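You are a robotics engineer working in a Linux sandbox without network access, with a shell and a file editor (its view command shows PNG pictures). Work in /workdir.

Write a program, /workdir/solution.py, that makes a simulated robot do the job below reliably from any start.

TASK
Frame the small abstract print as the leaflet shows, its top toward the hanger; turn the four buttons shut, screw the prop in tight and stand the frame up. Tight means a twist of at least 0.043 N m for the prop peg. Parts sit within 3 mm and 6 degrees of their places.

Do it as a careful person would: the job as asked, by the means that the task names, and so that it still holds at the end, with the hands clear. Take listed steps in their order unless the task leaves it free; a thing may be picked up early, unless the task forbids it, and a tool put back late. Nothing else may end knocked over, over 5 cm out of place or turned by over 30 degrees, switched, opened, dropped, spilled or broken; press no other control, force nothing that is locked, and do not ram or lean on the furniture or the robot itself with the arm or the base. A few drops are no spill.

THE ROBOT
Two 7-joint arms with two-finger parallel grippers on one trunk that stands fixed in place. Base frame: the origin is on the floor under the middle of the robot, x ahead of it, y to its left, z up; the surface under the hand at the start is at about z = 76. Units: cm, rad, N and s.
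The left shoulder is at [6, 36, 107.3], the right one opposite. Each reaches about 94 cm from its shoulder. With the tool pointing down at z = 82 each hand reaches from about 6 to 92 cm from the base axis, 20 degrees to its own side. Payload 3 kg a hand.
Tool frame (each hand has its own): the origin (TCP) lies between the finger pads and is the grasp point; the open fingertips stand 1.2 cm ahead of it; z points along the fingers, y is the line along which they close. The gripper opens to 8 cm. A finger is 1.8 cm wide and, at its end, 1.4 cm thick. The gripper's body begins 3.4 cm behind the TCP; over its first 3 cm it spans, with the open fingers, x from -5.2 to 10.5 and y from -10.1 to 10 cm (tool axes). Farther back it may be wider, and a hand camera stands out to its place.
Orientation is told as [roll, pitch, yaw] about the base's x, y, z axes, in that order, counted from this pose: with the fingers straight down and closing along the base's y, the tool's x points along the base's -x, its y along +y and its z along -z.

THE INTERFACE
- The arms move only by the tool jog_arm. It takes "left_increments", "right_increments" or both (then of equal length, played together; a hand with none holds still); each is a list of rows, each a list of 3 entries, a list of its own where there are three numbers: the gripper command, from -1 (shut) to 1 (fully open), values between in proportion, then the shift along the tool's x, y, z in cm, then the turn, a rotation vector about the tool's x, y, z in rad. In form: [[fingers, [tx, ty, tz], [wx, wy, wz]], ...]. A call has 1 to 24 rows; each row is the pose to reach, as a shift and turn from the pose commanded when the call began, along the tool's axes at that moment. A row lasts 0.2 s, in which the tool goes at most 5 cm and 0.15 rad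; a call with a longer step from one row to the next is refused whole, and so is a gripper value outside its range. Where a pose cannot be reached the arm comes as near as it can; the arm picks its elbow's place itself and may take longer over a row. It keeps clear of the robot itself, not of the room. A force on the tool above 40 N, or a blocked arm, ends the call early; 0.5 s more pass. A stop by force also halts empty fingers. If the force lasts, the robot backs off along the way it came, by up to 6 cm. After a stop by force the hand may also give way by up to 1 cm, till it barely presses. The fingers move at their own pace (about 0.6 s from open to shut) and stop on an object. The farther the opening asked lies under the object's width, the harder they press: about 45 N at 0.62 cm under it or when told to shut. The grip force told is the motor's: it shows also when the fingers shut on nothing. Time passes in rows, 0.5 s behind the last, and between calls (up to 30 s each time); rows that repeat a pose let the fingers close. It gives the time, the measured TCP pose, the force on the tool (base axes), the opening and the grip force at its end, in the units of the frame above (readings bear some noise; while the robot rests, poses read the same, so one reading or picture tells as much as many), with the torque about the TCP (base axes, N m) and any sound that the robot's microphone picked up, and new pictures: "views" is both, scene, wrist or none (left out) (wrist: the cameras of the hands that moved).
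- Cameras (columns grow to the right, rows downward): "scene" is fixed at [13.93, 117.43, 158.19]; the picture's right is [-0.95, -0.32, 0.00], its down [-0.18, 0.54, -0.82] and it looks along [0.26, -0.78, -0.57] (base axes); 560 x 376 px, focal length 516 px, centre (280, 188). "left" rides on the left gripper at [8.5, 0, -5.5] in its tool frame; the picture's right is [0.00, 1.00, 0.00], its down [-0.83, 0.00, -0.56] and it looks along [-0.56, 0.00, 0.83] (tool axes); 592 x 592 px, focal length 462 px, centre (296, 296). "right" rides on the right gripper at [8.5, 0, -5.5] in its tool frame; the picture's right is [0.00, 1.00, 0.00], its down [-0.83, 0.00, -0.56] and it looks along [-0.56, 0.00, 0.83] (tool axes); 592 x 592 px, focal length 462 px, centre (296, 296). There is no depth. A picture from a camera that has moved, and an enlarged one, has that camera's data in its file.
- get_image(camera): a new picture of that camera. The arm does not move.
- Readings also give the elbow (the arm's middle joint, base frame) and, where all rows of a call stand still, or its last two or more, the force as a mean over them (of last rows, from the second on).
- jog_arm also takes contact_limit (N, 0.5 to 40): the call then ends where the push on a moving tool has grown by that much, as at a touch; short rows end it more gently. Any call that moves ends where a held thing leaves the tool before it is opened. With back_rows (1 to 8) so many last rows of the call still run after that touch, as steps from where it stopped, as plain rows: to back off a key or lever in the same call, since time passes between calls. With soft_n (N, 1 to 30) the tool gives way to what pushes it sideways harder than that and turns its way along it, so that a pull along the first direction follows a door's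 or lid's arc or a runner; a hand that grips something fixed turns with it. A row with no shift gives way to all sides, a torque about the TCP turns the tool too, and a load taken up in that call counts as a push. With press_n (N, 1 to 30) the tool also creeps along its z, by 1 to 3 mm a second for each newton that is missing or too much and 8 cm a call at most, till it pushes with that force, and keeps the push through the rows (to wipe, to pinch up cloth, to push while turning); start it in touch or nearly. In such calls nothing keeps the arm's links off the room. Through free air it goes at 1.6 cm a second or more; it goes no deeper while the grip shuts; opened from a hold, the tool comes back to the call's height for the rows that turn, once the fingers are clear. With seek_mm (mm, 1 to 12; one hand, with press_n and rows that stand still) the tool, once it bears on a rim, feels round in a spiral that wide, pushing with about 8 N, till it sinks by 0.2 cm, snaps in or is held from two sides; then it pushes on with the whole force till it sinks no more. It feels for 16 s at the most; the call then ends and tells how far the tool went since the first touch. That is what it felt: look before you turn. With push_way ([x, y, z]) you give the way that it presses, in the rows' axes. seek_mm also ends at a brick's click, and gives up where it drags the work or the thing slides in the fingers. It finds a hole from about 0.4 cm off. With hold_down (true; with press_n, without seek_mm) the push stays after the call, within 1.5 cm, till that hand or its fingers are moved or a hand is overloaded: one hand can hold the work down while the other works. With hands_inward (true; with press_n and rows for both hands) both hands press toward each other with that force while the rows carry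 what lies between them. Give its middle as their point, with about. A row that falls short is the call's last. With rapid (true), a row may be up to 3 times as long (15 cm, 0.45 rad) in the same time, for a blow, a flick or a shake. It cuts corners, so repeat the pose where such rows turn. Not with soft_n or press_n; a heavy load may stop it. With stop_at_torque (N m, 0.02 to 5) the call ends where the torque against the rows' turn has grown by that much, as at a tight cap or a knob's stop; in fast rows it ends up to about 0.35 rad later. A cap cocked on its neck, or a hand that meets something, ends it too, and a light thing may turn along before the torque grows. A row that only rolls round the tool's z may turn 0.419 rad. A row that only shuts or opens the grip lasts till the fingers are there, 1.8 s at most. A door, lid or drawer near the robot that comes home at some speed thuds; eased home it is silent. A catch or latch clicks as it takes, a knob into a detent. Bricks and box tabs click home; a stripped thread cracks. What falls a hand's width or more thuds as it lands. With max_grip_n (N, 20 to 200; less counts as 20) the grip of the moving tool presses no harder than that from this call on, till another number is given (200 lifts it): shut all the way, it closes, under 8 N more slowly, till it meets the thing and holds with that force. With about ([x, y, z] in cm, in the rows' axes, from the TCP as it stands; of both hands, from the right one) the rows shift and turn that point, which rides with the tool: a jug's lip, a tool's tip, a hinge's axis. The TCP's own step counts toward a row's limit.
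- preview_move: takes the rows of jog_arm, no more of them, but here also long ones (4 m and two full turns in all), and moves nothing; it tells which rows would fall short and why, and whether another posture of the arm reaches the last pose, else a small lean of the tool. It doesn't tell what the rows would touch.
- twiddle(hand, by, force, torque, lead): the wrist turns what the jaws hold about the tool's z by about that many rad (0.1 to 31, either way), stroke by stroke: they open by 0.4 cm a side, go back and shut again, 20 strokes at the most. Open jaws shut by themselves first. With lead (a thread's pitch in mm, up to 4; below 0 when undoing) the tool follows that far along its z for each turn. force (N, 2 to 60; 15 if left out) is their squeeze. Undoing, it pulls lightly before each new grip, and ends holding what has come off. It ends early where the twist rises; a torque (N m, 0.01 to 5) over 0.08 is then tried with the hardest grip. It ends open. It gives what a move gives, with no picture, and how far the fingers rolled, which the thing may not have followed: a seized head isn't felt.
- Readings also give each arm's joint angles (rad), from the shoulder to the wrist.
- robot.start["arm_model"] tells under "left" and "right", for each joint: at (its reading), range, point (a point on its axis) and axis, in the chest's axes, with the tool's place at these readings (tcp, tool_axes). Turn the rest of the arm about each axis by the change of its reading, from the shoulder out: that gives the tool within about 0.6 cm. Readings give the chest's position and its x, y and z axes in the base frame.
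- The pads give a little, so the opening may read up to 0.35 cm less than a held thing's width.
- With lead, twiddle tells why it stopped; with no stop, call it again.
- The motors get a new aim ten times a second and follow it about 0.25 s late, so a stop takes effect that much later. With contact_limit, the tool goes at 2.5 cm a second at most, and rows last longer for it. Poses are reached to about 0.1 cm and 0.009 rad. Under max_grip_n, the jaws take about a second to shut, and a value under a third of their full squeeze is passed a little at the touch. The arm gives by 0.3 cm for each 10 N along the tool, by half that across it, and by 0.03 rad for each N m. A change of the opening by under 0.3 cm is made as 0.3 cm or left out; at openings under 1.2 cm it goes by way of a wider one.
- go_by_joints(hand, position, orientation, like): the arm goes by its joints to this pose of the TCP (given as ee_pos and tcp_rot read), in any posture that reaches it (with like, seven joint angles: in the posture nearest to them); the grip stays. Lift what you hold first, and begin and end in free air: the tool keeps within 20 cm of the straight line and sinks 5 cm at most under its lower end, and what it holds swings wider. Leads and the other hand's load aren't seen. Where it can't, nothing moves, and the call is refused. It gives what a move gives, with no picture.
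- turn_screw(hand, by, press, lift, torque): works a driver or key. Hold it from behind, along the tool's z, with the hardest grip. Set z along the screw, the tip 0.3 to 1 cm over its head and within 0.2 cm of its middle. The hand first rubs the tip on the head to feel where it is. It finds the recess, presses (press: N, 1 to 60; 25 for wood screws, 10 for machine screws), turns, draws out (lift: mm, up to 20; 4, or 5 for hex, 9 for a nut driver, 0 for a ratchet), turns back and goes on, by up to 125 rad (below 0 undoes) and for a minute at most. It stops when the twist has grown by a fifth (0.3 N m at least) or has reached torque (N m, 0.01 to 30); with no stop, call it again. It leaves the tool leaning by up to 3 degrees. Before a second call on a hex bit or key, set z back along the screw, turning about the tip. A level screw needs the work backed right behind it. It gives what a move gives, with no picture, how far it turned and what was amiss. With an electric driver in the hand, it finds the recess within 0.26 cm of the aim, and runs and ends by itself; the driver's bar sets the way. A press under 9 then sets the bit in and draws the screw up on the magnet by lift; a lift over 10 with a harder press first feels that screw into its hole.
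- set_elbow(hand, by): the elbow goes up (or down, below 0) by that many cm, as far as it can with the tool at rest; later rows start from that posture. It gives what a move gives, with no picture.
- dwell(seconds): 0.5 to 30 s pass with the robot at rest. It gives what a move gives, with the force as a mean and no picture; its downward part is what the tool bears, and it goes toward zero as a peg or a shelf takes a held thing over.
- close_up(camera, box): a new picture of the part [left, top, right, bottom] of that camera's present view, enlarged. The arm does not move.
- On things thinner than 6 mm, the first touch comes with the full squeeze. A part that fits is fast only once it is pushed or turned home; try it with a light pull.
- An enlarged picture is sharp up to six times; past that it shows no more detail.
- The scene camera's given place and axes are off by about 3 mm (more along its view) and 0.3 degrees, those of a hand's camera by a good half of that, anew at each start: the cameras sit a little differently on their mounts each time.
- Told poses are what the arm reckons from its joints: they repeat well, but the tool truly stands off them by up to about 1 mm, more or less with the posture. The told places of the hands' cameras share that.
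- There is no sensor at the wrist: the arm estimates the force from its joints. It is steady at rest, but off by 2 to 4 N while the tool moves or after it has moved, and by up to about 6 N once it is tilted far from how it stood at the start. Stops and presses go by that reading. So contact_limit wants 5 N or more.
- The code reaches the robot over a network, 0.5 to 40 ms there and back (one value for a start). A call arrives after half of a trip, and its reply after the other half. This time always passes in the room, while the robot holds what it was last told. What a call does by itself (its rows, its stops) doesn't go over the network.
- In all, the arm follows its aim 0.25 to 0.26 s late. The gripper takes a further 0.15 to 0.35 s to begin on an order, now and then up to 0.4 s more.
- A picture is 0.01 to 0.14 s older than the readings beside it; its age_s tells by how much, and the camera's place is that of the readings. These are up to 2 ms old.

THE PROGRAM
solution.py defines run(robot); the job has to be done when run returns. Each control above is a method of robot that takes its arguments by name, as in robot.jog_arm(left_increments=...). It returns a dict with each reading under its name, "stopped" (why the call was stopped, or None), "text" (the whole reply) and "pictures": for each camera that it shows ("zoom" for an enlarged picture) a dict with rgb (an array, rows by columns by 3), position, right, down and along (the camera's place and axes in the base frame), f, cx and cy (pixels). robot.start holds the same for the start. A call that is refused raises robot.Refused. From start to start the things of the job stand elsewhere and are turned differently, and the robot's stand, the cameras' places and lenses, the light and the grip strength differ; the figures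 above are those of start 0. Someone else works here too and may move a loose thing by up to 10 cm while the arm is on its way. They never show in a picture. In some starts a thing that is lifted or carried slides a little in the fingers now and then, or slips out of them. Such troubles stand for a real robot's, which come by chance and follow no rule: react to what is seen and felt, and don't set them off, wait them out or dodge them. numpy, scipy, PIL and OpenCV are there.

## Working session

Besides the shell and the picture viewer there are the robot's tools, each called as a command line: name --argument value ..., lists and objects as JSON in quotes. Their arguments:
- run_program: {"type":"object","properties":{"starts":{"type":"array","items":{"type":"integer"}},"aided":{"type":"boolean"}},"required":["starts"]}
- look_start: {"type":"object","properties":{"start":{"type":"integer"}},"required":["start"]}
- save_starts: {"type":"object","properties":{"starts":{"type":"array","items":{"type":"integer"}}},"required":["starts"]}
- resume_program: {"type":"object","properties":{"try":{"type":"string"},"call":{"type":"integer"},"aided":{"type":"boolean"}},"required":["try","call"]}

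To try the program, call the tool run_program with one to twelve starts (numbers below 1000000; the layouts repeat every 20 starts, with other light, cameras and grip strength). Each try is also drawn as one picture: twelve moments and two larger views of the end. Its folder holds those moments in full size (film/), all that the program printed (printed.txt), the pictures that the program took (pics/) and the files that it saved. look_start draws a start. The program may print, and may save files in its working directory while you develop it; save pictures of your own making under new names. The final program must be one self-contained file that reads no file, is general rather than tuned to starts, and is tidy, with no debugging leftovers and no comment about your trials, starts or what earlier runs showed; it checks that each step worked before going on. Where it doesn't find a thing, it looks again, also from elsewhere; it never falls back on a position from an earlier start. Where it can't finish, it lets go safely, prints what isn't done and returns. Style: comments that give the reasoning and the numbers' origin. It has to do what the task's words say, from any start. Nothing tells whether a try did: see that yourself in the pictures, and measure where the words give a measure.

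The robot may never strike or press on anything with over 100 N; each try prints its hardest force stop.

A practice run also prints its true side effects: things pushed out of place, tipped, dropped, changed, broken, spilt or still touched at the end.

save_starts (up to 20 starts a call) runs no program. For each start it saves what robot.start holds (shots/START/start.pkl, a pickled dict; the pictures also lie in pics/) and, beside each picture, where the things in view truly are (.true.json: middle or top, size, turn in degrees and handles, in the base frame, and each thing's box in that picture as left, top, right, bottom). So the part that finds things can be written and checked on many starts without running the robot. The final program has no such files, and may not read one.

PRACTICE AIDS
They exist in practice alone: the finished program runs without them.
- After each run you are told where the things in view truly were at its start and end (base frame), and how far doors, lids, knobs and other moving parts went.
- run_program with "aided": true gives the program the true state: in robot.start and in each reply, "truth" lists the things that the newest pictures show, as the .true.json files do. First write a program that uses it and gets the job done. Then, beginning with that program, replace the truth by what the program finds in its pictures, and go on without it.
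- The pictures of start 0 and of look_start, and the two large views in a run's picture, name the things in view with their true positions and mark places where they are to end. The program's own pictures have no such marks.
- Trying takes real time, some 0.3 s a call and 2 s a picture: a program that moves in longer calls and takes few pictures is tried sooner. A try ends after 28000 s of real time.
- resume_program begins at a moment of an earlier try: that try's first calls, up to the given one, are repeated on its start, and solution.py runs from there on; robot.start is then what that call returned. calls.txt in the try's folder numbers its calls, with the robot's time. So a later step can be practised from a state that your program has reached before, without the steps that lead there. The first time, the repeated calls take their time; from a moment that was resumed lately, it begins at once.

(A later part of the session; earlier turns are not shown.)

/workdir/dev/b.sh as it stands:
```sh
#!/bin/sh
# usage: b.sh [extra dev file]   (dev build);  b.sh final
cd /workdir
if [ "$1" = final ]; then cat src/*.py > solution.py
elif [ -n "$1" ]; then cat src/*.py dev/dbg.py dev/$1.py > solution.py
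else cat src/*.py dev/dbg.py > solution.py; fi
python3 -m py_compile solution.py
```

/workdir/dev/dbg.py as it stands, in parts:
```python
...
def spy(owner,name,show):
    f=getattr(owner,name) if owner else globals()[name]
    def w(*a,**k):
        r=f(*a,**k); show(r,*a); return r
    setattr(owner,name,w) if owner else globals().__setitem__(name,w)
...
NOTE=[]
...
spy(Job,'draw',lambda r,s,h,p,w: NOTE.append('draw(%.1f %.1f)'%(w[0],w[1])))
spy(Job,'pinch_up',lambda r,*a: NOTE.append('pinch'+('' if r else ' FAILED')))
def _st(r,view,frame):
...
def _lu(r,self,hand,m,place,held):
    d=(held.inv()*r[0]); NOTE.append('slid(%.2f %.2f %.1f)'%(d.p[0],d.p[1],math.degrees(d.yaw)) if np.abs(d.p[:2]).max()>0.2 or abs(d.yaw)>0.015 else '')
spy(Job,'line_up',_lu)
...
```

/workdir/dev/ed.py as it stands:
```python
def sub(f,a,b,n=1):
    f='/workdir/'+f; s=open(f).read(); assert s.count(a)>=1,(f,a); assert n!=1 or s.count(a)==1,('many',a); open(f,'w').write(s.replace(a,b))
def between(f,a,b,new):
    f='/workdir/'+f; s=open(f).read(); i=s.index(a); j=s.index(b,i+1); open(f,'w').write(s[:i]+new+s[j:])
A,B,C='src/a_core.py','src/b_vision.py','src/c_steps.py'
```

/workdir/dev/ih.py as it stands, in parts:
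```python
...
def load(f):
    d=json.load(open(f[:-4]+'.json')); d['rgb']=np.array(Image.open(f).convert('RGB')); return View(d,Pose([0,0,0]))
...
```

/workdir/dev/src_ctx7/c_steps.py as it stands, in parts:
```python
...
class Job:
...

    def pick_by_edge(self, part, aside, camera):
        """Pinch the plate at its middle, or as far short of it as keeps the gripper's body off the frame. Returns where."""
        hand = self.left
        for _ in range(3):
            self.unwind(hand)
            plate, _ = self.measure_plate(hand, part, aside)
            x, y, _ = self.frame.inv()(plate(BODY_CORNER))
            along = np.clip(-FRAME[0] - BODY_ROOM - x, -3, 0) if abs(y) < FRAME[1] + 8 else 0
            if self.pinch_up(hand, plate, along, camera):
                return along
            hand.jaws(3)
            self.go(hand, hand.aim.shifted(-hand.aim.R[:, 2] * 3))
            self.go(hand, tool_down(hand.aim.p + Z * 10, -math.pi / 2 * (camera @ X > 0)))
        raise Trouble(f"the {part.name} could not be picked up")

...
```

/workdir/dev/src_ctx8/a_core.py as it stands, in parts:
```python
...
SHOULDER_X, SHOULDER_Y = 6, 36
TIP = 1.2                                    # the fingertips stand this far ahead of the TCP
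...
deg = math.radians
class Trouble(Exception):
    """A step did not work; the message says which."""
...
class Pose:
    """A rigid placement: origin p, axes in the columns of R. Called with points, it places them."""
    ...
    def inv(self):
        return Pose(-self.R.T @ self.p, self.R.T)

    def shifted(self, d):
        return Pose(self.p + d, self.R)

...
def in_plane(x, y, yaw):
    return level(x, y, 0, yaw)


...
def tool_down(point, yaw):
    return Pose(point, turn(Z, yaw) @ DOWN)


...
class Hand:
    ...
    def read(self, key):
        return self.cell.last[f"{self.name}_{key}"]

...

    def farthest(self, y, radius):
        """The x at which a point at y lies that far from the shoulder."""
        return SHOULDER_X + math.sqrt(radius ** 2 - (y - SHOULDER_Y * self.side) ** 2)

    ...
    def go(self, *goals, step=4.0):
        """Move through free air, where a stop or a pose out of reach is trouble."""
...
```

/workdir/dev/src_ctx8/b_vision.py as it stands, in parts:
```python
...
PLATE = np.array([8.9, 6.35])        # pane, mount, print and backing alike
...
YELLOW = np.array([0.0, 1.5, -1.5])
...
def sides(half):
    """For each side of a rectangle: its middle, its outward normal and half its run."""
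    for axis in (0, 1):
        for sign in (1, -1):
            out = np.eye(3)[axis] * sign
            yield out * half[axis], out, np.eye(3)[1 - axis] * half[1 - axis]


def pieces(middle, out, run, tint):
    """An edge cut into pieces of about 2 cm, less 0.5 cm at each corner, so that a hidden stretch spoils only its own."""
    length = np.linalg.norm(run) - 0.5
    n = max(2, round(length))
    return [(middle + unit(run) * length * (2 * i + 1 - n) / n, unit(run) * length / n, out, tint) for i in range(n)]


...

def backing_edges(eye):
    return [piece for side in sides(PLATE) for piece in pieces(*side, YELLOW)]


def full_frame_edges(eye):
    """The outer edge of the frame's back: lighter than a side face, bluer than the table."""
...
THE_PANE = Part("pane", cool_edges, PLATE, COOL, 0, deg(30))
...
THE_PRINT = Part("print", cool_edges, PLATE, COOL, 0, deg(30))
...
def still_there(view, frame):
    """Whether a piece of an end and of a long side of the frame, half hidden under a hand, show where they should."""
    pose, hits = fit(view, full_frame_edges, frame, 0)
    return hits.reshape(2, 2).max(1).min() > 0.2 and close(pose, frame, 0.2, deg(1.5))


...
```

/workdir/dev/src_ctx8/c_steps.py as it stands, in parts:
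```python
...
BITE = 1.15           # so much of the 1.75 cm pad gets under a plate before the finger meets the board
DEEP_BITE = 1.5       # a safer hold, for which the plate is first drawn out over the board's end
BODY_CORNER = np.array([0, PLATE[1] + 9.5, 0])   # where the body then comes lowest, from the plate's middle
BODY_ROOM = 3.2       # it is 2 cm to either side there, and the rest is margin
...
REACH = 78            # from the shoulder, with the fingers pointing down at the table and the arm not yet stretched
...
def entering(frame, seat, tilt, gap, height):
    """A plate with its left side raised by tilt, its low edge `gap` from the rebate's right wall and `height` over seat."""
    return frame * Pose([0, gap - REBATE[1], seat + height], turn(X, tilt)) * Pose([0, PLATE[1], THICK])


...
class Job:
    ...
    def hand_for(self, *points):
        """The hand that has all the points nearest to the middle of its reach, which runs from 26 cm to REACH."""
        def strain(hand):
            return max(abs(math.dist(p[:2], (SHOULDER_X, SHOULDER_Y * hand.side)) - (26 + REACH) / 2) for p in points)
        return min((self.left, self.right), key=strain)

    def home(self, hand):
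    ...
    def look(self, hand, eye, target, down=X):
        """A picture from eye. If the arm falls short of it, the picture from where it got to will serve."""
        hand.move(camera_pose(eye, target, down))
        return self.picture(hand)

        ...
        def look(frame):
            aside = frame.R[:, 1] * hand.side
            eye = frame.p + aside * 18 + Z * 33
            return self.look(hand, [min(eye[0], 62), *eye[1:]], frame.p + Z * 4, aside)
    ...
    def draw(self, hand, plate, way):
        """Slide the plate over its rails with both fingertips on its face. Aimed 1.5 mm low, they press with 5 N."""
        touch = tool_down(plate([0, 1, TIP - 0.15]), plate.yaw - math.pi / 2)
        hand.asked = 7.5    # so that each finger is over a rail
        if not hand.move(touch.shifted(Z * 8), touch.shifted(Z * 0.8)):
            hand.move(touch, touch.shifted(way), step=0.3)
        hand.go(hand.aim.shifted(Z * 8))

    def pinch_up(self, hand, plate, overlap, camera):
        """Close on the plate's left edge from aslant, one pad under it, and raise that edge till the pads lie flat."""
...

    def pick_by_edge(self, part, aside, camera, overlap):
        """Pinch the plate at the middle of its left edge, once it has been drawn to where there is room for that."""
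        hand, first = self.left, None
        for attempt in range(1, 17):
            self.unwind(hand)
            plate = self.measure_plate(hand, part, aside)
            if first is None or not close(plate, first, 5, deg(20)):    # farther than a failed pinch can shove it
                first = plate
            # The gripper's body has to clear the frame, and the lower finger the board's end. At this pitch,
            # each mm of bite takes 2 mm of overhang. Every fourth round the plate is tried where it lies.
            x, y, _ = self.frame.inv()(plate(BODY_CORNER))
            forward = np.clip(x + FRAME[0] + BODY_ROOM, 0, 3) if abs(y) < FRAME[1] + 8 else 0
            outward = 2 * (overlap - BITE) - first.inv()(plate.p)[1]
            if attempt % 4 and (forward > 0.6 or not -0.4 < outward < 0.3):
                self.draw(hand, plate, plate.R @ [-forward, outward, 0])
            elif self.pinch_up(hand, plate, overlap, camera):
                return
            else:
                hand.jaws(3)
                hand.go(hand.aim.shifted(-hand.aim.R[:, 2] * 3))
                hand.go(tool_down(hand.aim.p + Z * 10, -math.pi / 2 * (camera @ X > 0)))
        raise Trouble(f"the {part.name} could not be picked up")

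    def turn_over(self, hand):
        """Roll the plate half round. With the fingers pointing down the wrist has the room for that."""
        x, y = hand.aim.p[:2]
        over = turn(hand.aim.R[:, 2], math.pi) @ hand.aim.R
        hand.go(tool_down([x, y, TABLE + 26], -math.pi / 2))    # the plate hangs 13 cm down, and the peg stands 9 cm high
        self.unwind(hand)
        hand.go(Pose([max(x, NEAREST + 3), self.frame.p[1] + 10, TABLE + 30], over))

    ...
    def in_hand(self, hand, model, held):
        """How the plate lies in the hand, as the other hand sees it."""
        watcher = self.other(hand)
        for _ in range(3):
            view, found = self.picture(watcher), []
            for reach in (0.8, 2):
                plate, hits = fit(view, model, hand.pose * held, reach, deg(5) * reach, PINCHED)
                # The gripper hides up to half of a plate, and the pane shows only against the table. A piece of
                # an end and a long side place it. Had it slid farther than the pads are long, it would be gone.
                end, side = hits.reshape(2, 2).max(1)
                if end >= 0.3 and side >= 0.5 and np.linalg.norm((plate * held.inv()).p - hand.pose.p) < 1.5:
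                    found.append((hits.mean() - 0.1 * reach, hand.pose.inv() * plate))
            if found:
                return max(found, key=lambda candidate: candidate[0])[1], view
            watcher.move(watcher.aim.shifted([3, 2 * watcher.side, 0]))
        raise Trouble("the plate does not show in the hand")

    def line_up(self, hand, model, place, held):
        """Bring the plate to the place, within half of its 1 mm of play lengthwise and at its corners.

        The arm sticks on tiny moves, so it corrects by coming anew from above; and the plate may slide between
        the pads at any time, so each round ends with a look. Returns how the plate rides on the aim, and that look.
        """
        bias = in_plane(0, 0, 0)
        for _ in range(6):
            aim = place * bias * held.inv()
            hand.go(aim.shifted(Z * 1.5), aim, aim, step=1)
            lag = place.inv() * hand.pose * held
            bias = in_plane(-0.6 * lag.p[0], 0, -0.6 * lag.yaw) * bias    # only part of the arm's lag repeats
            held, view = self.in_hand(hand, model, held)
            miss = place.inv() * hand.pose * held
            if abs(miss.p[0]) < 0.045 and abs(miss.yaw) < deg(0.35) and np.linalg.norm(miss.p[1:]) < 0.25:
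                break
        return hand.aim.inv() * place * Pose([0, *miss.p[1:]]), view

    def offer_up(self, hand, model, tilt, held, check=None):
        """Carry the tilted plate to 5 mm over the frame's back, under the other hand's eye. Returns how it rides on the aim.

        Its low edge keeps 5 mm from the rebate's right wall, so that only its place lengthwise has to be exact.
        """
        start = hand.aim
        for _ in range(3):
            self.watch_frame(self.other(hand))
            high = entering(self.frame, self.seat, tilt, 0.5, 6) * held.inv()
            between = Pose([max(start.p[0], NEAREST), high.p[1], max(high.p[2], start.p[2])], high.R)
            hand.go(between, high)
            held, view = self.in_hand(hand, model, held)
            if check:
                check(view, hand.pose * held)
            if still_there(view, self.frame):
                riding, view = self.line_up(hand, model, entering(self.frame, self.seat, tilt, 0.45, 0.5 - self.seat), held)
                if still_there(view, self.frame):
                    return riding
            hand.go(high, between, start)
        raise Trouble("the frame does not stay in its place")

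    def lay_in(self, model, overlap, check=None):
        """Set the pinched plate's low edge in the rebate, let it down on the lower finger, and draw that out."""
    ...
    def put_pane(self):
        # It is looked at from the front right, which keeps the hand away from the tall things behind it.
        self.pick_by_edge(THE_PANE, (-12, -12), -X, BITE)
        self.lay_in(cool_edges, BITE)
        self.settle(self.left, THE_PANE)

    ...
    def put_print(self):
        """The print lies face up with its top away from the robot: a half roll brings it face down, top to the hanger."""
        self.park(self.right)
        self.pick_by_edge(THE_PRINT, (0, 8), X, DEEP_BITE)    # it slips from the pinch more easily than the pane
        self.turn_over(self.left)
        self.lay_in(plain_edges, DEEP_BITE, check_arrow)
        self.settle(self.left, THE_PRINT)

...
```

```bash
cd /workdir && python3 - <<'EOF'
import json,glob,numpy as np
for s in range(20):
    T={}
    for f in glob.glob(f'/workdir/shots/{s}/pics/*.true.json'):
        d=json.load(open(f))
        for t in (d if isinstance(d,list) else d.get('things',d.get('truth',[]))): T[t['name']]=t
    if 'small pane' not in T: print(s,'no pane',list(T)[:3]); continue
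    p=np.array(T['small pane']['centre'])
    if s==0: print([ (n,t['centre'],t.get('size')) for n,t in T.items() if t['centre'][2]>80])
    print(s,p.round(0),T['small pane']['yaw'],[(n[:12],(np.array(t['centre'])-p).round(1).tolist()) for n,t in T.items() if np.hypot(*(np.array(t['centre'])-p)[:2])<30 and t['centre'][2]>80 and 'trigger' not in n])
EOF
```

```text
[('prop peg', [58.8, -14.5, 80.7], [1.2, 1.2, 8.3]), ('spray bottle trigger', [62.4, 58.6, 98.5], None), ('spray bottle', [63.0, 55.0, 89.5], [11.1, 5.8, 27.0])]
0 [48. 50. 79.] -90.0 [('spray bottle', [15.0, 5.0, 10.8])]
1 [36. 41. 79.] -88.0 [('spray bottle', [16.7, 4.3, 10.8])]
2 [50. 52. 79.] -89.0 [('spray bottle', [17.6, 3.3, 10.8])]
3 [57. 39. 79.] -92.0 [('spray bottle', [15.7, 6.2, 10.8])]
4 [38. 37. 79.] -89.0 [('spray bottle', [15.3, 3.0, 10.8])]
5 [46. 53. 79.] -92.0 [('spray bottle', [17.0, 6.9, 10.8])]
6 [48. 52. 79.] -95.0 []
7 [47. 40. 79.] -89.0 [('spray bottle', [15.7, 4.7, 10.8])]
8 [42. 42. 79.] -91.0 [('spray bottle', [16.5, 3.4, 10.8])]
9 [66. 40. 79.] -85.0 []
10 [53. 38. 79.] -90.0 [('spray bottle', [15.3, 1.8, 10.8])]
11 [41. 37. 79.] -87.0 [('spray bottle', [17.0, 3.3, 10.8])]
12 [32. 51. 79.] -90.0 [('spray bottle', [15.8, 3.9, 10.8])]
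13 [32. 48. 79.] -91.0 [('spray bottle', [15.9, 1.6, 10.8])]
14 [46. 43. 79.] -87.0 [('spray bottle', [17.1, 2.0, 10.8])]
15 [52. 45. 79.] -88.0 [('spray bottle', [16.0, 4.7, 10.8])]
16 [46. 53. 79.] -87.0 [('spray bottle', [17.1, 6.9, 10.8])]
17 [31. 35. 79.] -91.0 [('spray bottle', [17.3, 4.9, 10.8])]
18 [41. 48. 79.] -86.0 [('spray bottle', [17.0, 2.1, 10.8])]
19 [37. 38. 79.] -95.0 [('spray bottle', [15.8, 1.8, 10.8])]
```

```bash
cd /workdir && grep -E '^(8[012]|11[6-9]) ' runs/061_start73/log.txt | cut -c1-170; python3 - <<'EOF'
import pickle
s=pickle.load(open('/workdir/shots/17/start.pkl','rb'))
m=s['arm_model']['left']
print([j['range'] for j in m['joints']] if 'joints' in m else m)
EOF
sed -n 1,60p dev/kin.py
```

```text
80 l jog draw<pick_by_edge [32.36 47.74 80.77] F [ 0.4 -0.5 -0.3] w 7.5 q [-1.7, -0.7, 1.8, 2.9, 1.5, 0.7, -3.0] 
81 l jog draw<pick_by_edge [32.37 49.5  80.15] F [-0.5 -3.5  6.3] w 7.5 q [-1.8, -0.8, 1.8, 2.9, 1.5, 0.7, -3.0] 
82 l jog draw<pick_by_edge [32.31 49.57 87.89] F [ 0.5 -0.5 -1.7] w 7.5 q [-1.5, -0.9, 1.3, 2.9, 1.2, 0.9, -2.8] 
116 l jog put_mount [34.53 37.9  81.19] F [-0.9  1.1 -0.1] w 3.21 q [-0.2, -0.0, 0.2, 3.0, -0.0, 0.4, -0.1] 
117 l jog put_mount [34.55 37.95 79.65] F [-0.7 -0.3 -0.4] w 3.21 q [-0.2, 0.1, 0.2, 2.9, -0.1, 0.3, -0.0] 
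118 l jog put_mount [34.53 37.95 79.66] F [-0.6 -0.5 -0.8] w 1.66 q [-0.2, 0.1, 0.2, 2.9, -0.1, 0.3, -0.0] 
119 l jog put_mount [34.48 37.95 85.68] F [ 0.6  0.4 -1.2] w 1.66 q [-0.2, -0.2, 0.2, 3.0, 0.0, 0.6, -0.1] 
{'at': [0.1857, -0.22689, 0.11816, 2.36632, 0.03142, 0.9999, 0.28431], 'range': [[-2.86234, 2.86234], [-1.72788, 1.72788], [-2.86234, 2.86234], [0.10472, 3.03687], [-2.86234, 2.86234], [-0.57596, 3.12414], [-3.64774, 2.07694]], 'point': [[6.0, 36.0, 0.0], [6.0, 36.0, 0.0], [-0.99, 37.31, 30.79], [6.68, 34.88, 32.63], [41.91, 24.33, 18.86], [41.91, 24.33, 18.86], [50.37, 21.87, 8.17]], 'axis': [[0.0, 0.0, -1.0], [0.1847, 0.9828, 0.0], [0.2212, -0.0416, -0.9744], [0.2963, 0.9547, 0.0265], [-0.8083, 0.2358, 0.5395], [0.2801, 0.96, 0.0001], [-0.001, 0.0002, 1.0]], 'slides': [False, False, False, False, False, False, False], 'tcp': [50.38, 21.86, -1.83], 'tool_axes': [[-1.0, -0.0004, -0.001], [-0.0004, 1.0, -0.0002], [0.001, -0.0002, -1.0]]}
import pickle, numpy as np, math
from scipy.spatial.transform import Rotation as Rot
exec(open('/workdir/dev/base.py').read())
S0=pickle.load(open('/workdir/shots/0/start.pkl','rb'))
def rodr(a,t):
    K=np.array([[0,-a[2],a[1]],[a[2],0,-a[0]],[-a[1],a[0],0]]); return np.eye(3)+math.sin(t)*K+(1-math.cos(t))*K@K
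class Arm:
    def __init__(s,h,S=S0):
        m=S['arm_model'][h]; s.at=np.array(m['at']); s.rg=np.array(m['range']); s.pt=np.array(m['point'])+S['chest position']
        s.ax=np.array(m['axis']); s.ax/=np.linalg.norm(s.ax,axis=1)[:,None]; s.tcp=np.array(m['tcp'])+S['chest position']; s.R=np.array(m['tool_axes']).T
    def fk(s,q):
        R=np.eye(3); t=np.zeros(3); P=[];A=[]
        for i in range(7):
            p=R@s.pt[i]+t; a=R@s.ax[i]; P.append(p);A.append(a)
            Q=rodr(a,q[i]-s.at[i]); R=Q@R; t=Q@(t-p)+p
        return R@s.tcp+t, R@s.R, np.array(P), np.array(A)
    def ik(s,p,R,q,it=60,ref=None):
        q=np.array(q,float)
        for _ in range(it):
            p1,R1,P,A=s.fk(q)
            e=np.r_[(p-p1)/30, Rot.from_matrix(R@R1.T).as_rotvec()]
            if np.linalg.norm(e)<1e-3 and ref is None: break
            J=np.vstack([np.cross(A,p1-P).T/30, A.T])
            Ji=J.T@np.linalg.inv(J@J.T+1e-3*np.eye(6))
            dq=Ji@e
            if ref is not None: dq+= (np.eye(7)-Ji@J)@(ref-q)*0.2
            n=np.abs(dq).max(); q=np.clip(q+dq*min(1,0.4/max(n,1e-9)),s.rg[:,0],s.rg[:,1])
        p1,R1,_,_=s.fk(q)
        return q, np.linalg.norm(p-p1)+30*np.linalg.norm(Rot.from_matrix(R@R1.T).as_rotvec())
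    def margin(s,q): return np.minimum(q-s.rg[:,0],s.rg[:,1]-q).min()
    def best(s,p,R,n=12,seed=0):
        rng=np.random.default_rng(seed); out=[]
        for k in range(n):
            q0=np.array([rng.uniform(-1,1),rng.uniform(-.3,.8),rng.uniform(-1,1),2,rng.uniform(-1,1),1,rng.uniform(-3.4,1.9)])
            q,e=s.ik(p,R,q0)
            if e<0.2: out.append((s.margin(q),q))
        return sorted(out,key=lambda a:-a[0])
AL,AR=Arm('left'),Arm('right')
L=pickle.load(open('/workdir/dev/layouts.pkl','rb'))
```

```bash
cd /workdir && cat > /tmp/e.py <<'EOF'
exec(open('/workdir/dev/ed.py').read())
sub(B,'''def backing_edges(eye):
    return [piece for side in sides(PLATE) for piece in pieces(*side, YELLOW)]
''','''def backing_edges(eye):
    """The outline of its upper face, less the stretch beside the 4 cm long hanger, whose brass is yellower still."""
    edges = [piece for side in sides(PLATE) for piece in pieces(*side, YELLOW)]
    return [edge for edge in edges if np.linalg.norm(edge[0] + X * PLATE[0]) > 2]
''')
sub(C,'''            for reach in (0.8, 2):
                plate, hits''','''            for reach in (0.25, 0.8, 2):    # the smaller the slide, the likelier
                plate, hits''')
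sub(C,'''        the pads at any time, so each round ends with a look. Returns how the plate rides on the aim, and that look.
        """
        bias = in_plane(0, 0, 0)
        for _ in range(6):''','''        the pads at any time, so each round ends with a look. The last rounds allow all of the play. Returns how
        the plate rides on the aim, or None if it has not come to its place or the frame has left its own.
        """
        bias = in_plane(0, 0, 0)
        for slack in (1, 1, 1, 1, 1.5, 2):''')
sub(C,'''            if abs(miss.p[0]) < 0.045 and abs(miss.yaw) < deg(0.35) and np.linalg.norm(miss.p[1:]) < 0.25:
                break
        return hand.aim.inv() * place * Pose([0, *miss.p[1:]]), view
''','''            if abs(miss.p[0]) < 0.045 * slack and abs(miss.yaw) < deg(0.35) * slack and np.linalg.norm(miss.p[1:]) < 0.25:
                return hand.aim.inv() * place * Pose([0, *miss.p[1:]]) if still_there(view, self.frame) else None
        return None
''')
sub(C,'''                riding, view = self.line_up(hand, model, entering(self.frame, self.seat, tilt, 0.45, 0.5 - self.seat), held)
                if still_there(view, self.frame):
                    return riding
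            hand.go(high, between, start)
        raise Trouble("the frame does not stay in its place")''','''                riding = self.line_up(hand, model, entering(self.frame, self.seat, tilt, 0.45, 0.5 - self.seat), held)
                if riding:
                    return riding
            hand.go(high, between, start)
        raise Trouble("the plate could not be lined up with the frame")''')
sub(C,'''DEEP_BITE = 1.5       # a safer hold, for which the plate is first drawn out over the board's end
''','''DRAWN = 0.7           # the plate is first drawn out so far over the board's end; at this pitch, half of that adds to the bite
''')
sub(C,'''        touch = tool_down(plate([0, 1, TIP - 0.15]), plate.yaw - math.pi / 2)
        hand.asked = 7.5    # so that each finger is over a rail
''','''        # The tips stay between the rails. The elbow hardly folds enough for a point under 32 cm from the shoulder.
        ahead = np.clip(hand.farthest(plate.p[1], 32) - plate.p[0], 0, 3.5) if hand.span(plate.p) < 32 else 0
        touch = tool_down(plate([ahead, 0, TIP - 0.15]), plate.yaw)
        hand.asked = 6
''')
sub(C,'''        ahead = np.clip(hand.farthest(plate.p[1], 32) - plate.p[0], 0, 3.5) if hand.span(plate.p) < 32 else 0
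        touch = tool_down(plate([ahead, 0, TIP - 0.15]), plate.yaw)
''','''        touch = tool_down(plate([np.clip(32 - hand.span(plate.p), 0, 3.5), 0, TIP - 0.15]), plate.yaw)
''')
sub(A,'''    def farthest(self, y, radius):''','''    def span(self, point):
        """How far the point lies from the shoulder, seen from above."""
        return math.dist(point[:2], (SHOULDER_X, SHOULDER_Y * self.side))

    def farthest(self, y, radius):''')
sub(C,'''        def strain(hand):
            return max(abs(math.dist(p[:2], (SHOULDER_X, SHOULDER_Y * hand.side)) - (26 + REACH) / 2) for p in points)
        return min((self.left, self.right), key=strain)
''','''        return min((self.left, self.right), key=lambda hand: max(abs(hand.span(p) - (26 + REACH) / 2) for p in points))
''')
sub(C,'''    def pick_by_edge(self, part, aside, camera, overlap):
        """Pinch the plate at the middle of its left edge, once it has been drawn to where there is room for that."""''',
'''    def pick_by_edge(self, part, aside, camera):
        """Pinch the plate at the middle of its left edge, once it has been drawn to where there is room. Returns the bite."""''')
sub(C,'''            # The gripper's body has to clear the frame, and the lower finger the board's end. At this pitch,
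            # each mm of bite takes 2 mm of overhang. Every fourth round the plate is tried where it lies.
''','''            # The gripper's body has to clear the frame, and the lower finger the board's end.
            # Every fourth round the plate is tried where it lies.
''')
sub(C,'''            outward = 2 * (overlap - BITE) - first.inv()(plate.p)[1]
            if attempt % 4 and (forward > 0.6 or not -0.4 < outward < 0.3):
                self.draw(hand, plate, plate.R @ [-forward, outward, 0])
            elif self.pinch_up(hand, plate, overlap, camera):
                return
''','''            outward = DRAWN - first.inv()(plate.p)[1]
            bite = BITE + np.clip(DRAWN - outward, 0, DRAWN) / 2
            if attempt % 4 and (forward > 0.6 or not -0.4 < outward < 0.3):
                way = plate.R @ [-forward, outward, 0]
                self.draw(hand, plate, way)
                self.places[part.name] = plate.shifted(way)
            elif self.pinch_up(hand, plate, bite, camera):
                return bite
''')
sub(C,'''        self.pick_by_edge(THE_PANE, (-12, -12), -X, BITE)
        self.lay_in(cool_edges, BITE)
''','''        bite = self.pick_by_edge(THE_PANE, (-12, -12), -X)
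        self.lay_in(cool_edges, bite)
''')
sub(C,'''        self.pick_by_edge(THE_PRINT, (0, 8), X, DEEP_BITE)    # it slips from the pinch more easily than the pane
        self.turn_over(self.left)
        self.lay_in(plain_edges, DEEP_BITE, check_arrow)
''','''        bite = self.pick_by_edge(THE_PRINT, (0, 8), X)
        self.turn_over(self.left)
        self.lay_in(plain_edges, bite, check_arrow)
''')
sub('/workdir/dev/dbg.py','''    d=(held.inv()*r[0]); NOTE''','''    if r is None: NOTE.append('NOLINEUP'); return
    d=(held.inv()*r); NOTE''')
sub('/workdir/dev/dbg.py','''spy(Job,'pinch_up',lambda r,*a: NOTE.append('pinch'+('' if r else ' FAILED')))''','''spy(Job,'pinch_up',lambda r,*a: NOTE.append('pinch%.2f'%a[3]+('' if r else ' FAILED')))
spy(Job,'in_hand',lambda r,s,h,m,held: NOTE.append('ih(%.1f %.1f)'%tuple((held.inv()*r[0]).p[:2])) if np.abs((held.inv()*r[0]).p[:2]).max()>0.3 else None)''')
EOF
python3 /tmp/e.py && dev/b.sh final && python3 dev/lint.py; dev/b.sh
```

```text
Traceback (most recent call last):
  File "/tmp/e.py", line 95, in <module>
    sub('/workdir/dev/dbg.py','''    d=(held.inv()*r[0]); NOTE''','''    if r is None: NOTE.append('NOLINEUP'); return
    ~~~^^^^^^^^^^^^^^^^^^^^^^^^^^^^^^^^^^^^^^^^^^^^^^^^^^^^^^^^^^^^^^^^^^^^^^^^^^^^^^^^^^^^^^^^^^^^^^^^^^^^^^^^^^^^^^^
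        d=(held.inv()*r); NOTE''')
        ^^^^^^^^^^^^^^^^^^^^^^^^^^
  File "<string>", line 2, in sub
FileNotFoundError: [Errno 2] No such file or directory: '/workdir//workdir/dev/dbg.py'
```

run_program --starts '[73,77,69,20]' --aided true

```text
start 73: the program ran to its end; ended at 139 s after 81 calls; force stops 0; side effects: fr pane is still touched; picture: runs/062_start73/film.png
truly, at the start (base frame, cm): small photo frame middle [35.8, 12.1, 77.1], turned 75.0 degrees; small pane middle [32.1, 48.4, 78.7], turned -91.0 degrees; window mount middle [32.0, 32.4, 78.7], turned -91.0 degrees; small abstract print middle [31.6, -12.6, 78.7], turned -90.0 degrees; small backing board middle [31.5, -28.6, 79.2], turned 90.0 degrees; prop peg middle [44.4, -20.7, 80.7], turned -90.0 degrees; lower left turn button middle [39.8, 3.6, 78.6], turned to 0.0 degrees (shut 0.0, open 180.0); lower right turn button middle [41.5, 18.1, 78.6], turned to 0.0 degrees (shut 0.0, open 180.0); upper right turn button middle [31.3, 20.7, 78.6], turned to 0.0 degrees (shut 0.0, open 180.0); spray bottle trigger middle [47.4, 53.6, 98.5], turned to -0.0 degrees (shut 0.0, open 20.0); spray bottle middle [48.0, 50.0, 89.5], turned -80.0 degrees; sand abstract print middle [65.7, -13.3, 76.0], its own corners [[51.5, -1.9, 76.0], [50.2, -22.9, 76.0], [79.9, -24.6, 76.0], [81.1, -3.7, 76.0]], 100% lying open; kitten print middle [65.9, -13.1, 76.1], its own corners [[51.6, -1.9, 76.1], [50.5, -22.9, 76.1], [80.1, -24.4, 76.1], [81.2, -3.4, 76.1]], 100% lying open; rust abstract print middle [66.1, -13.0, 76.1], its own corners [[51.7, -1.9, 76.1], [50.7, -22.9, 76.1], [80.4, -24.2, 76.1], [81.4, -3.2, 76.1]], 100% lying open; print board middle [34.1, -20.7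, 77.6], turned -90.0 degrees; dry-wipe marker middle [52.6, 39.6, 76.9], turned -108.0 degrees
truly, at the end (base frame, cm): small photo frame middle [44.3, 9.9, 77.1], turned 90.0 degrees; small pane middle [44.3, 8.6, 83.0], turned -90.0 degrees; window mount middle [32.0, 32.4, 78.7], turned -91.0 degrees; small abstract print middle [31.6, -12.6, 78.7], turned -90.0 degrees; small backing board middle [31.5, -28.6, 79.2], turned 90.0 degrees; prop peg middle [44.4, -20.7, 80.7], turned -90.0 degrees; lower right turn button middle [48.3, 17.1, 78.6], turned to 0.0 degrees (shut 0.0, open 180.0); upper right turn button middle [37.8, 17.1, 78.6], turned to 0.0 degrees (shut 0.0, open 180.0); upper left turn button middle [39.8, 2.7, 78.6], turned to 0.0 degrees (shut 0.0, open 180.0); lower left turn button middle [50.3, 2.7, 78.6], turned to 0.0 degrees (shut 0.0, open 180.0); left table drawer middle [39.7, 24.0, 67.1], slid to 0.0 (shut 0.0, open 34.0); framing leaflet middle [70.0, 16.8, 88.4], turned -90.0 degrees; dry-wipe marker middle [52.6, 39.6, 76.9], turned -108.0 degrees; marker cap middle [57.5, 38.0, 76.9], turned -108.0 degrees; print board middle [34.1, -20.7, 77.6], turned -90.0 degrees; pane board middle [32.1, 40.4, 77.3], turned -91.0 degrees
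truly, parts that move: lower left turn button turns from 0 (shut) to 180 (open) degrees: 0 at the start, 0 to 0 on the way, 0 at the end; lower right turn button turns from 0 (shut) to 180 (open) degrees: 0 at the start, 0 to 0 on the way, 0 at the end; upper right turn button turns from 0 (shut) to 180 (open) degrees: 0 at the start, 0 to 0 on the way, 0 at the end; spray bottle trigger turns from 0 (shut) to 20 (open) degrees: -0 at the start, -0 to -0 on the way, -0 at the end; upper left turn button turns from 0 (shut) to 180 (open) degrees: 0 at the start, 0 to 0 on the way, 0 at the end; left table drawer slides from 0 (shut) to 340 (open) mm: 0 at the start, 0 to 0 on the way, 0 at the end
last):
  File "solution.py", line 1348, in run
    try: _run(robot)
         ~~~~^^^^^^^
  File "solution.py", line 1271, in run
    steps[0][1]()
    ~~~~~~~~~~~^^
  File "solution.py", line 980, in put_pane
    self.lay_in(cool_edges, bite)
    ~~~~~~~~~~~^^^^^^^^^^^^^^^^^^
  File "solution.py", line 928, in lay_in
    held = self.offer_up(hand, model, CARRY_TILT, held, check)
  File "solution.py", line 918, in offer_up
    riding = self.line_up(hand, model, entering(self.frame, self.seat, tilt, 0.45, 0.5 - self.seat), held)
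  File "solution.py", line 1328, in w
    r=f(*a,**k); show(r,*a); return r
                 ~~~~^^^^^^
  File "solution.py", line 1343, in _lu
    d=(held.inv()*r[0]); NOTE.append('slid(%.2f %.2f %.1f)'%(d.p[0],d.p[1],math.degrees(d.yaw)) if np.abs(d.p[:2]).max()>0.2 or abs(d.yaw)>0.015 else '')
                  ~^^^
TypeError: 'Pose' object is not subscriptable

draw(0.0 0.7) pinch

start 77: the program ran to its end; ended at 154 s after 84 calls; force stops 1, the hardest at 40 N; side effects: fr pane is still touched; picture: runs/062_start77/film.png
truly, at the start (base frame, cm): small photo frame middle [31.9, 1.5, 77.1], turned -87.0 degrees; small pane middle [30.7, 35.1, 78.7], turned -91.0 degrees; window mount middle [30.5, 19.1, 78.7], turned -91.0 degrees; small abstract print middle [31.9, -16.0, 78.7], turned -92.0 degrees; small backing board middle [31.4, -31.9, 79.2], turned 88.0 degrees; prop peg middle [44.3, -24.2, 80.7], turned -92.0 degrees; framing leaflet middle [69.1, 6.3, 88.4], turned -88.0 degrees; checked cloth middle [54.9, -38.2, 76.6], its own corners [[61.4, -42.8, 76.5], [63.1, -45.6, 76.3], [63.6, -45.0, 76.1], [55.2, -37.1, 77.0]], 26% lying open; tumbler middle [63.0, 31.0, 80.6], turned -90.0 degrees; desk lamp middle [71.6, 37.5, 98.8], turned -78.0 degrees; print board middle [34.2, -24.0, 77.6], turned -92.0 degrees; marker cap middle [57.5, 28.0, 76.9], turned -108.0 degrees; spray bottle trigger middle [47.4, 43.6, 98.5], turned to -0.0 degrees (shut 0.0, open 20.0); desk lamp plug middle [93.8, 24.0, 90.0], turned -90.0 degrees; sand abstract print middle [65.6, -23.3, 76.0], its own corners [[51.4, -11.9, 76.0], [50.2, -32.9, 76.0], [79.8, -34.7, 76.0], [81.1, -13.7, 76.0]], 100% lying open; kitten print middle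 [65.8, -23.2, 76.1], its own corners [[51.6, -11.9, 76.1], [50.5, -32.9, 76.1], [80.1, -34.4, 76.1], [81.2, -13.5, 76.1]], 100% lying open
truly, at the end (base frame, cm): small photo frame middle [45.4, 1.2, 77.1], turned 90.0 degrees; small pane middle [45.5, -0.2, 83.0], turned -90.0 degrees; window mount middle [30.5, 19.1, 78.7], turned -91.0 degrees; small abstract print middle [31.9, -16.0, 78.7], turned -92.0 degrees; small backing board middle [31.4, -31.9, 79.2], turned 88.0 degrees; prop peg middle [44.3, -24.2, 80.7], turned -92.0 degrees; lower right turn button middle [49.4, 8.4, 78.6], turned to 0.0 degrees (shut 0.0, open 180.0); upper right turn button middle [38.9, 8.4, 78.6], turned to 0.0 degrees (shut 0.0, open 180.0); upper left turn button middle [40.9, -6.0, 78.6], turned to 0.0 degrees (shut 0.0, open 180.0); lower left turn button middle [51.4, -6.0, 78.6], turned to 0.0 degrees (shut 0.0, open 180.0); left table drawer middle [39.7, 14.0, 67.1], slid to 0.0 (shut 0.0, open 34.0); framing leaflet middle [70.2, 6.3, 88.4], turned -88.0 degrees; dry-wipe marker middle [52.6, 29.6, 76.9], turned -108.0 degrees; print board middle [34.2, -24.0, 77.6], turned -92.0 degrees; marker cap middle [57.5, 28.0, 76.9], turned -108.0 degrees; pane board middle [30.6, 27.1, 77.3], turned -91.0 degrees
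truly, parts that move: spray bottle trigger turns from 0 (shut) to 20 (open) degrees: -0 at the start, -0 to -0 on the way, -0 at the end; desk lamp switch slides from 0 (shut) to 2 (open) mm: -0 at the start, -0 to -0 on the way, -0 at the end; upper left turn button turns from 0 (shut) to 180 (open) degrees: 0 at the start, 0 to 0 on the way, 0 at the end; lower left turn button turns from 0 (shut) to 180 (open) degrees: 0 at the start, 0 to 0 on the way, 0 at the end; upper right turn button turns from 0 (shut) to 180 (open) degrees: 0 at the start, 0 to 0 on the way, 0 at the end; lower right turn button turns from 0 (shut) to 180 (open) degrees: 0 at the start, 0 to 0 on the way, 0 at the end; left table drawer slides from 0 (shut) to 340 (open) mm: 0 at the start, 0 to 0 on the way, 0 at the end
58 STOP ['move_frame', 'place_frame'] stopped in row 8 (left hand): the force on the tool passed its limit at 40 N (th
last):
  File "solution.py", line 1348, in run
    try: _run(robot)
         ~~~~^^^^^^^
  File "solution.py", line 1271, in run
    steps[0][1]()
    ~~~~~~~~~~~^^
  File "solution.py", line 980, in put_pane
    self.lay_in(cool_edges, bite)
    ~~~~~~~~~~~^^^^^^^^^^^^^^^^^^
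  File "solution.py", line 928, in lay_in
    held = self.offer_up(hand, model, CARRY_TILT, held, check)
  File "solution.py", line 918, in offer_up
    riding = self.line_up(hand, model, entering(self.frame, self.seat, tilt, 0.45, 0.5 - self.seat), held)
  File "solution.py", line 1328, in w
    r=f(*a,**k); show(r,*a); return r
                 ~~~~^^^^^^
  File "solution.py", line 1343, in _lu
    d=(held.inv()*r[0]); NOTE.append('slid(%.2f %.2f %.1f)'%(d.p[0],d.p[1],math.degrees(d.yaw)) if np.abs(d.p[:2]).max()>0.2 or abs(d.yaw)>0.015 else '')
                  ~^^^
TypeError: 'Pose' object is not subscriptable

draw(0.0 0.7) pinch

start 69: the program ran to its end; ended at 140 s after 83 calls; force stops 0; side effects: fr pane is still touched; picture: runs/062_start69/film.png
truly, at the start (base frame, cm): small photo frame middle [74.2, 5.7, 77.1], turned 87.0 degrees; small pane middle [66.0, 40.4, 78.7], turned -85.0 degrees; window mount middle [67.4, 24.5, 78.7], turned -85.0 degrees; small abstract print middle [66.4, -13.5, 78.7], turned -87.0 degrees; small backing board middle [67.4, -29.4, 79.2], turned 93.0 degrees; prop peg middle [79.6, -20.9, 80.7], turned -87.0 degrees; upper right turn button middle [68.0, 13.2, 78.6], turned to 0.0 degrees (shut 0.0, open 180.0); pane board middle [66.7, 32.4, 77.3], turned -85.0 degrees; lower right turn button middle [78.5, 12.7, 78.6], turned to 0.0 degrees (shut 0.0, open 180.0); spray bottle trigger middle [82.4, 48.6, 98.5], turned to -0.0 degrees (shut 0.0, open 20.0); print board middle [69.4, -21.3, 77.6], turned -87.0 degrees; upper left turn button middle [69.3, -1.3, 78.6], turned to 0.0 degrees (shut 0.0, open 180.0); spray bottle middle [83.0, 45.0, 89.5], turned -80.0 degrees; left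 table drawer middle [74.7, 19.0, 67.1], slid to 0.0 (shut 0.0, open 34.0); dry-wipe marker middle [87.6, 34.6, 76.9], turned -108.0 degrees; lower left turn button middle [79.8, -1.8, 78.6], turned to 0.0 degrees (shut 0.0, open 180.0)
truly, at the end (base frame, cm): small photo frame middle [78.0, 5.6, 77.1], turned 90.0 degrees; small pane middle [78.0, 4.2, 83.0], turned -90.0 degrees; window mount middle [67.4, 24.5, 78.7], turned -85.0 degrees; small abstract print middle [66.4, -13.5, 78.7], turned -87.0 degrees; lower right turn button middle [82.0, 12.8, 78.6], turned to 0.0 degrees (shut 0.0, open 180.0); upper right turn button middle [71.5, 12.8, 78.6], turned to 0.0 degrees (shut 0.0, open 180.0); upper left turn button middle [73.5, -1.6, 78.6], turned to 0.0 degrees (shut 0.0, open 180.0); lower left turn button middle [84.0, -1.6, 78.6], turned to 0.0 degrees (shut 0.0, open 180.0); left table drawer middle [74.7, 19.0, 67.1], slid to 0.0 (shut 0.0, open 34.0); framing leaflet middle [105.0, 11.8, 88.4], turned -90.0 degrees; print board middle [69.4, -21.3, 77.6], turned -87.0 degrees; pane board middle [66.7, 32.5, 77.3], turned -85.0 degrees; dry-wipe marker middle [87.6, 34.6, 76.9], turned -108.0 degrees; marker cap middle [92.5, 33.0, 76.9], turned -108.0 degrees; tumbler middle [98.0, 36.0, 80.6], turned -90.0 degrees; spray bottle middle [83.0, 45.0, 89.5], turned -80.0 degrees
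truly, parts that move: upper right turn button turns from 0 (shut) to 180 (open) degrees: 0 at the start, 0 to 0 on the way, 0 at the end; lower right turn button turns from 0 (shut) to 180 (open) degrees: 0 at the start, 0 to 0 on the way, 0 at the end; spray bottle trigger turns from 0 (shut) to 20 (open) degrees: -0 at the start, -0 to -0 on the way, -0 at the end; upper left turn button turns from 0 (shut) to 180 (open) degrees: 0 at the start, 0 to 0 on the way, 0 at the end; left table drawer slides from 0 (shut) to 340 (open) mm: 0 at the start, 0 to 0 on the way, 0 at the end; lower left turn button turns from 0 (shut) to 180 (open) degrees: 0 at the start, 0 to 0 on the way, 0 at the end
26 SHORT right [ 72.5  14.7 102.9] [ 68.6  11.8 104.2]  can: row 8 (row 8: the arm is stretched; short by 0.7 cm and 0.052 rad)']
last):
  File "solution.py", line 1348, in run
    try: _run(robot)
         ~~~~^^^^^^^
  File "solution.py", line 1271, in run
    steps[0][1]()
    ~~~~~~~~~~~^^
  File "solution.py", line 980, in put_pane
    self.lay_in(cool_edges, bite)
    ~~~~~~~~~~~^^^^^^^^^^^^^^^^^^
  File "solution.py", line 928, in lay_in
    held = self.offer_up(hand, model, CARRY_TILT, held, check)
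  File "solution.py", line 918, in offer_up
    riding = self.line_up(hand, model, entering(self.frame, self.seat, tilt, 0.45, 0.5 - self.seat), held)
  File "solution.py", line 1328, in w
    r=f(*a,**k); show(r,*a); return r
                 ~~~~^^^^^^
  File "solution.py", line 1343, in _lu
    d=(held.inv()*r[0]); NOTE.append('slid(%.2f %.2f %.1f)'%(d.p[0],d.p[1],math.degrees(d.yaw)) if np.abs(d.p[:2]).max()>0.2 or abs(d.yaw)>0.015 else '')
                  ~^^^
TypeError: 'Pose' object is not subscriptable

draw(-0.1 0.7) pinch

start 20: the program ran to its end; ended at 149 s after 88 calls; force stops 0; side effects: fr pane is still touched; picture: runs/062_start20/film.png
truly, at the start (base frame, cm): small photo frame middle [51.3, 15.6, 77.1], turned 83.0 degrees; small pane middle [48.0, 50.0, 78.7], turned -90.0 degrees; window mount middle [48.0, 34.0, 78.7], turned -90.0 degrees; small abstract print middle [45.9, -6.7, 78.7], turned -89.0 degrees; small backing board middle [46.1, -22.7, 79.2], turned 91.0 degrees; prop peg middle [58.8, -14.5, 80.7], turned -89.0 degrees; upper right turn button middle [45.7, 23.5, 78.6], turned to 0.0 degrees (shut 0.0, open 180.0); pane board middle [48.0, 42.0, 77.3], turned -90.0 degrees; print board middle [48.5, -14.7, 77.6], turned -89.0 degrees; upper left turn button middle [46.0, 8.9, 78.6], turned to 0.0 degrees (shut 0.0, open 180.0); spray bottle trigger middle [62.4, 58.6, 98.5], turned to -0.0 degrees (shut 0.0, open 20.0); lower left turn button middle [56.4, 7.7, 78.6], turned to 0.0 degrees (shut 0.0, open 180.0); lower right turn button middle [56.1, 22.3, 78.6], turned to 0.0 degrees (shut 0.0, open 180.0); spray bottle middle [63.0, 55.0, 89.5], turned -80.0 degrees; dry-wipe marker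 middle [67.6, 44.6, 76.9], turned -108.0 degrees; left table drawer middle [54.7, 29.0, 67.1], slid to 0.0 (shut 0.0, open 34.0)
truly, at the end (base frame, cm): small photo frame middle [58.3, 13.6, 77.1], turned 90.0 degrees; small pane middle [58.3, 12.1, 83.1], turned -90.0 degrees; window mount middle [48.0, 34.0, 78.7], turned -90.0 degrees; small abstract print middle [45.9, -6.7, 78.7], turned -89.0 degrees; small backing board middle [46.1, -22.7, 79.2], turned 91.0 degrees; prop peg middle [58.8, -14.5, 80.7], turned -89.0 degrees; lower right turn button middle [62.3, 20.7, 78.6], turned to 0.0 degrees (shut 0.0, open 180.0); upper right turn button middle [51.8, 20.8, 78.6], turned to 0.0 degrees (shut 0.0, open 180.0); upper left turn button middle [53.8, 6.4, 78.6], turned to 0.0 degrees (shut 0.0, open 180.0); lower left turn button middle [64.3, 6.3, 78.6], turned to 0.0 degrees (shut 0.0, open 180.0); left table drawer middle [54.7, 29.0, 67.1], slid to 0.0 (shut 0.0, open 34.0); framing leaflet middle [83.7, 21.1, 88.4], turned -91.0 degrees; print board middle [48.5, -14.7, 77.6], turned -89.0 degrees; pane board middle [48.0, 42.0, 77.3], turned -90.0 degrees; dry-wipe marker middle [67.6, 44.6, 76.9], turned -108.0 degrees; marker cap middle [72.5, 43.0, 76.9], turned -108.0 degrees
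truly, parts that move: upper right turn button turns from 0 (shut) to 180 (open) degrees: 0 at the start, 0 to 0 on the way, 0 at the end; upper left turn button turns from 0 (shut) to 180 (open) degrees: 0 at the start, 0 to 0 on the way, 0 at the end; spray bottle trigger turns from 0 (shut) to 20 (open) degrees: -0 at the start, -0 to -0 on the way, -0 at the end; lower left turn button turns from 0 (shut) to 180 (open) degrees: 0 at the start, 0 to 0 on the way, 0 at the end; lower right turn button turns from 0 (shut) to 180 (open) degrees: 0 at the start, 0 to 0 on the way, 0 at the end; left table drawer slides from 0 (shut) to 340 (open) mm: 0 at the start, 0 to 0 on the way, 0 at the end
last):
  File "solution.py", line 1348, in run
    try: _run(robot)
         ~~~~^^^^^^^
  File "solution.py", line 1271, in run
    steps[0][1]()
    ~~~~~~~~~~~^^
  File "solution.py", line 980, in put_pane
    self.lay_in(cool_edges, bite)
    ~~~~~~~~~~~^^^^^^^^^^^^^^^^^^
  File "solution.py", line 928, in lay_in
    held = self.offer_up(hand, model, CARRY_TILT, held, check)
  File "solution.py", line 918, in offer_up
    riding = self.line_up(hand, model, entering(self.frame, self.seat, tilt, 0.45, 0.5 - self.seat), held)
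  File "solution.py", line 1328, in w
    r=f(*a,**k); show(r,*a); return r
                 ~~~~^^^^^^
  File "solution.py", line 1343, in _lu
    d=(held.inv()*r[0]); NOTE.append('slid(%.2f %.2f %.1f)'%(d.p[0],d.p[1],math.degrees(d.yaw)) if np.abs(d.p[:2]).max()>0.2 or abs(d.yaw)>0.015 else '')
                  ~^^^
TypeError: 'Pose' object is not subscriptable

draw(-0.0 0.7) draw(-0.0 0.3) pinch
```

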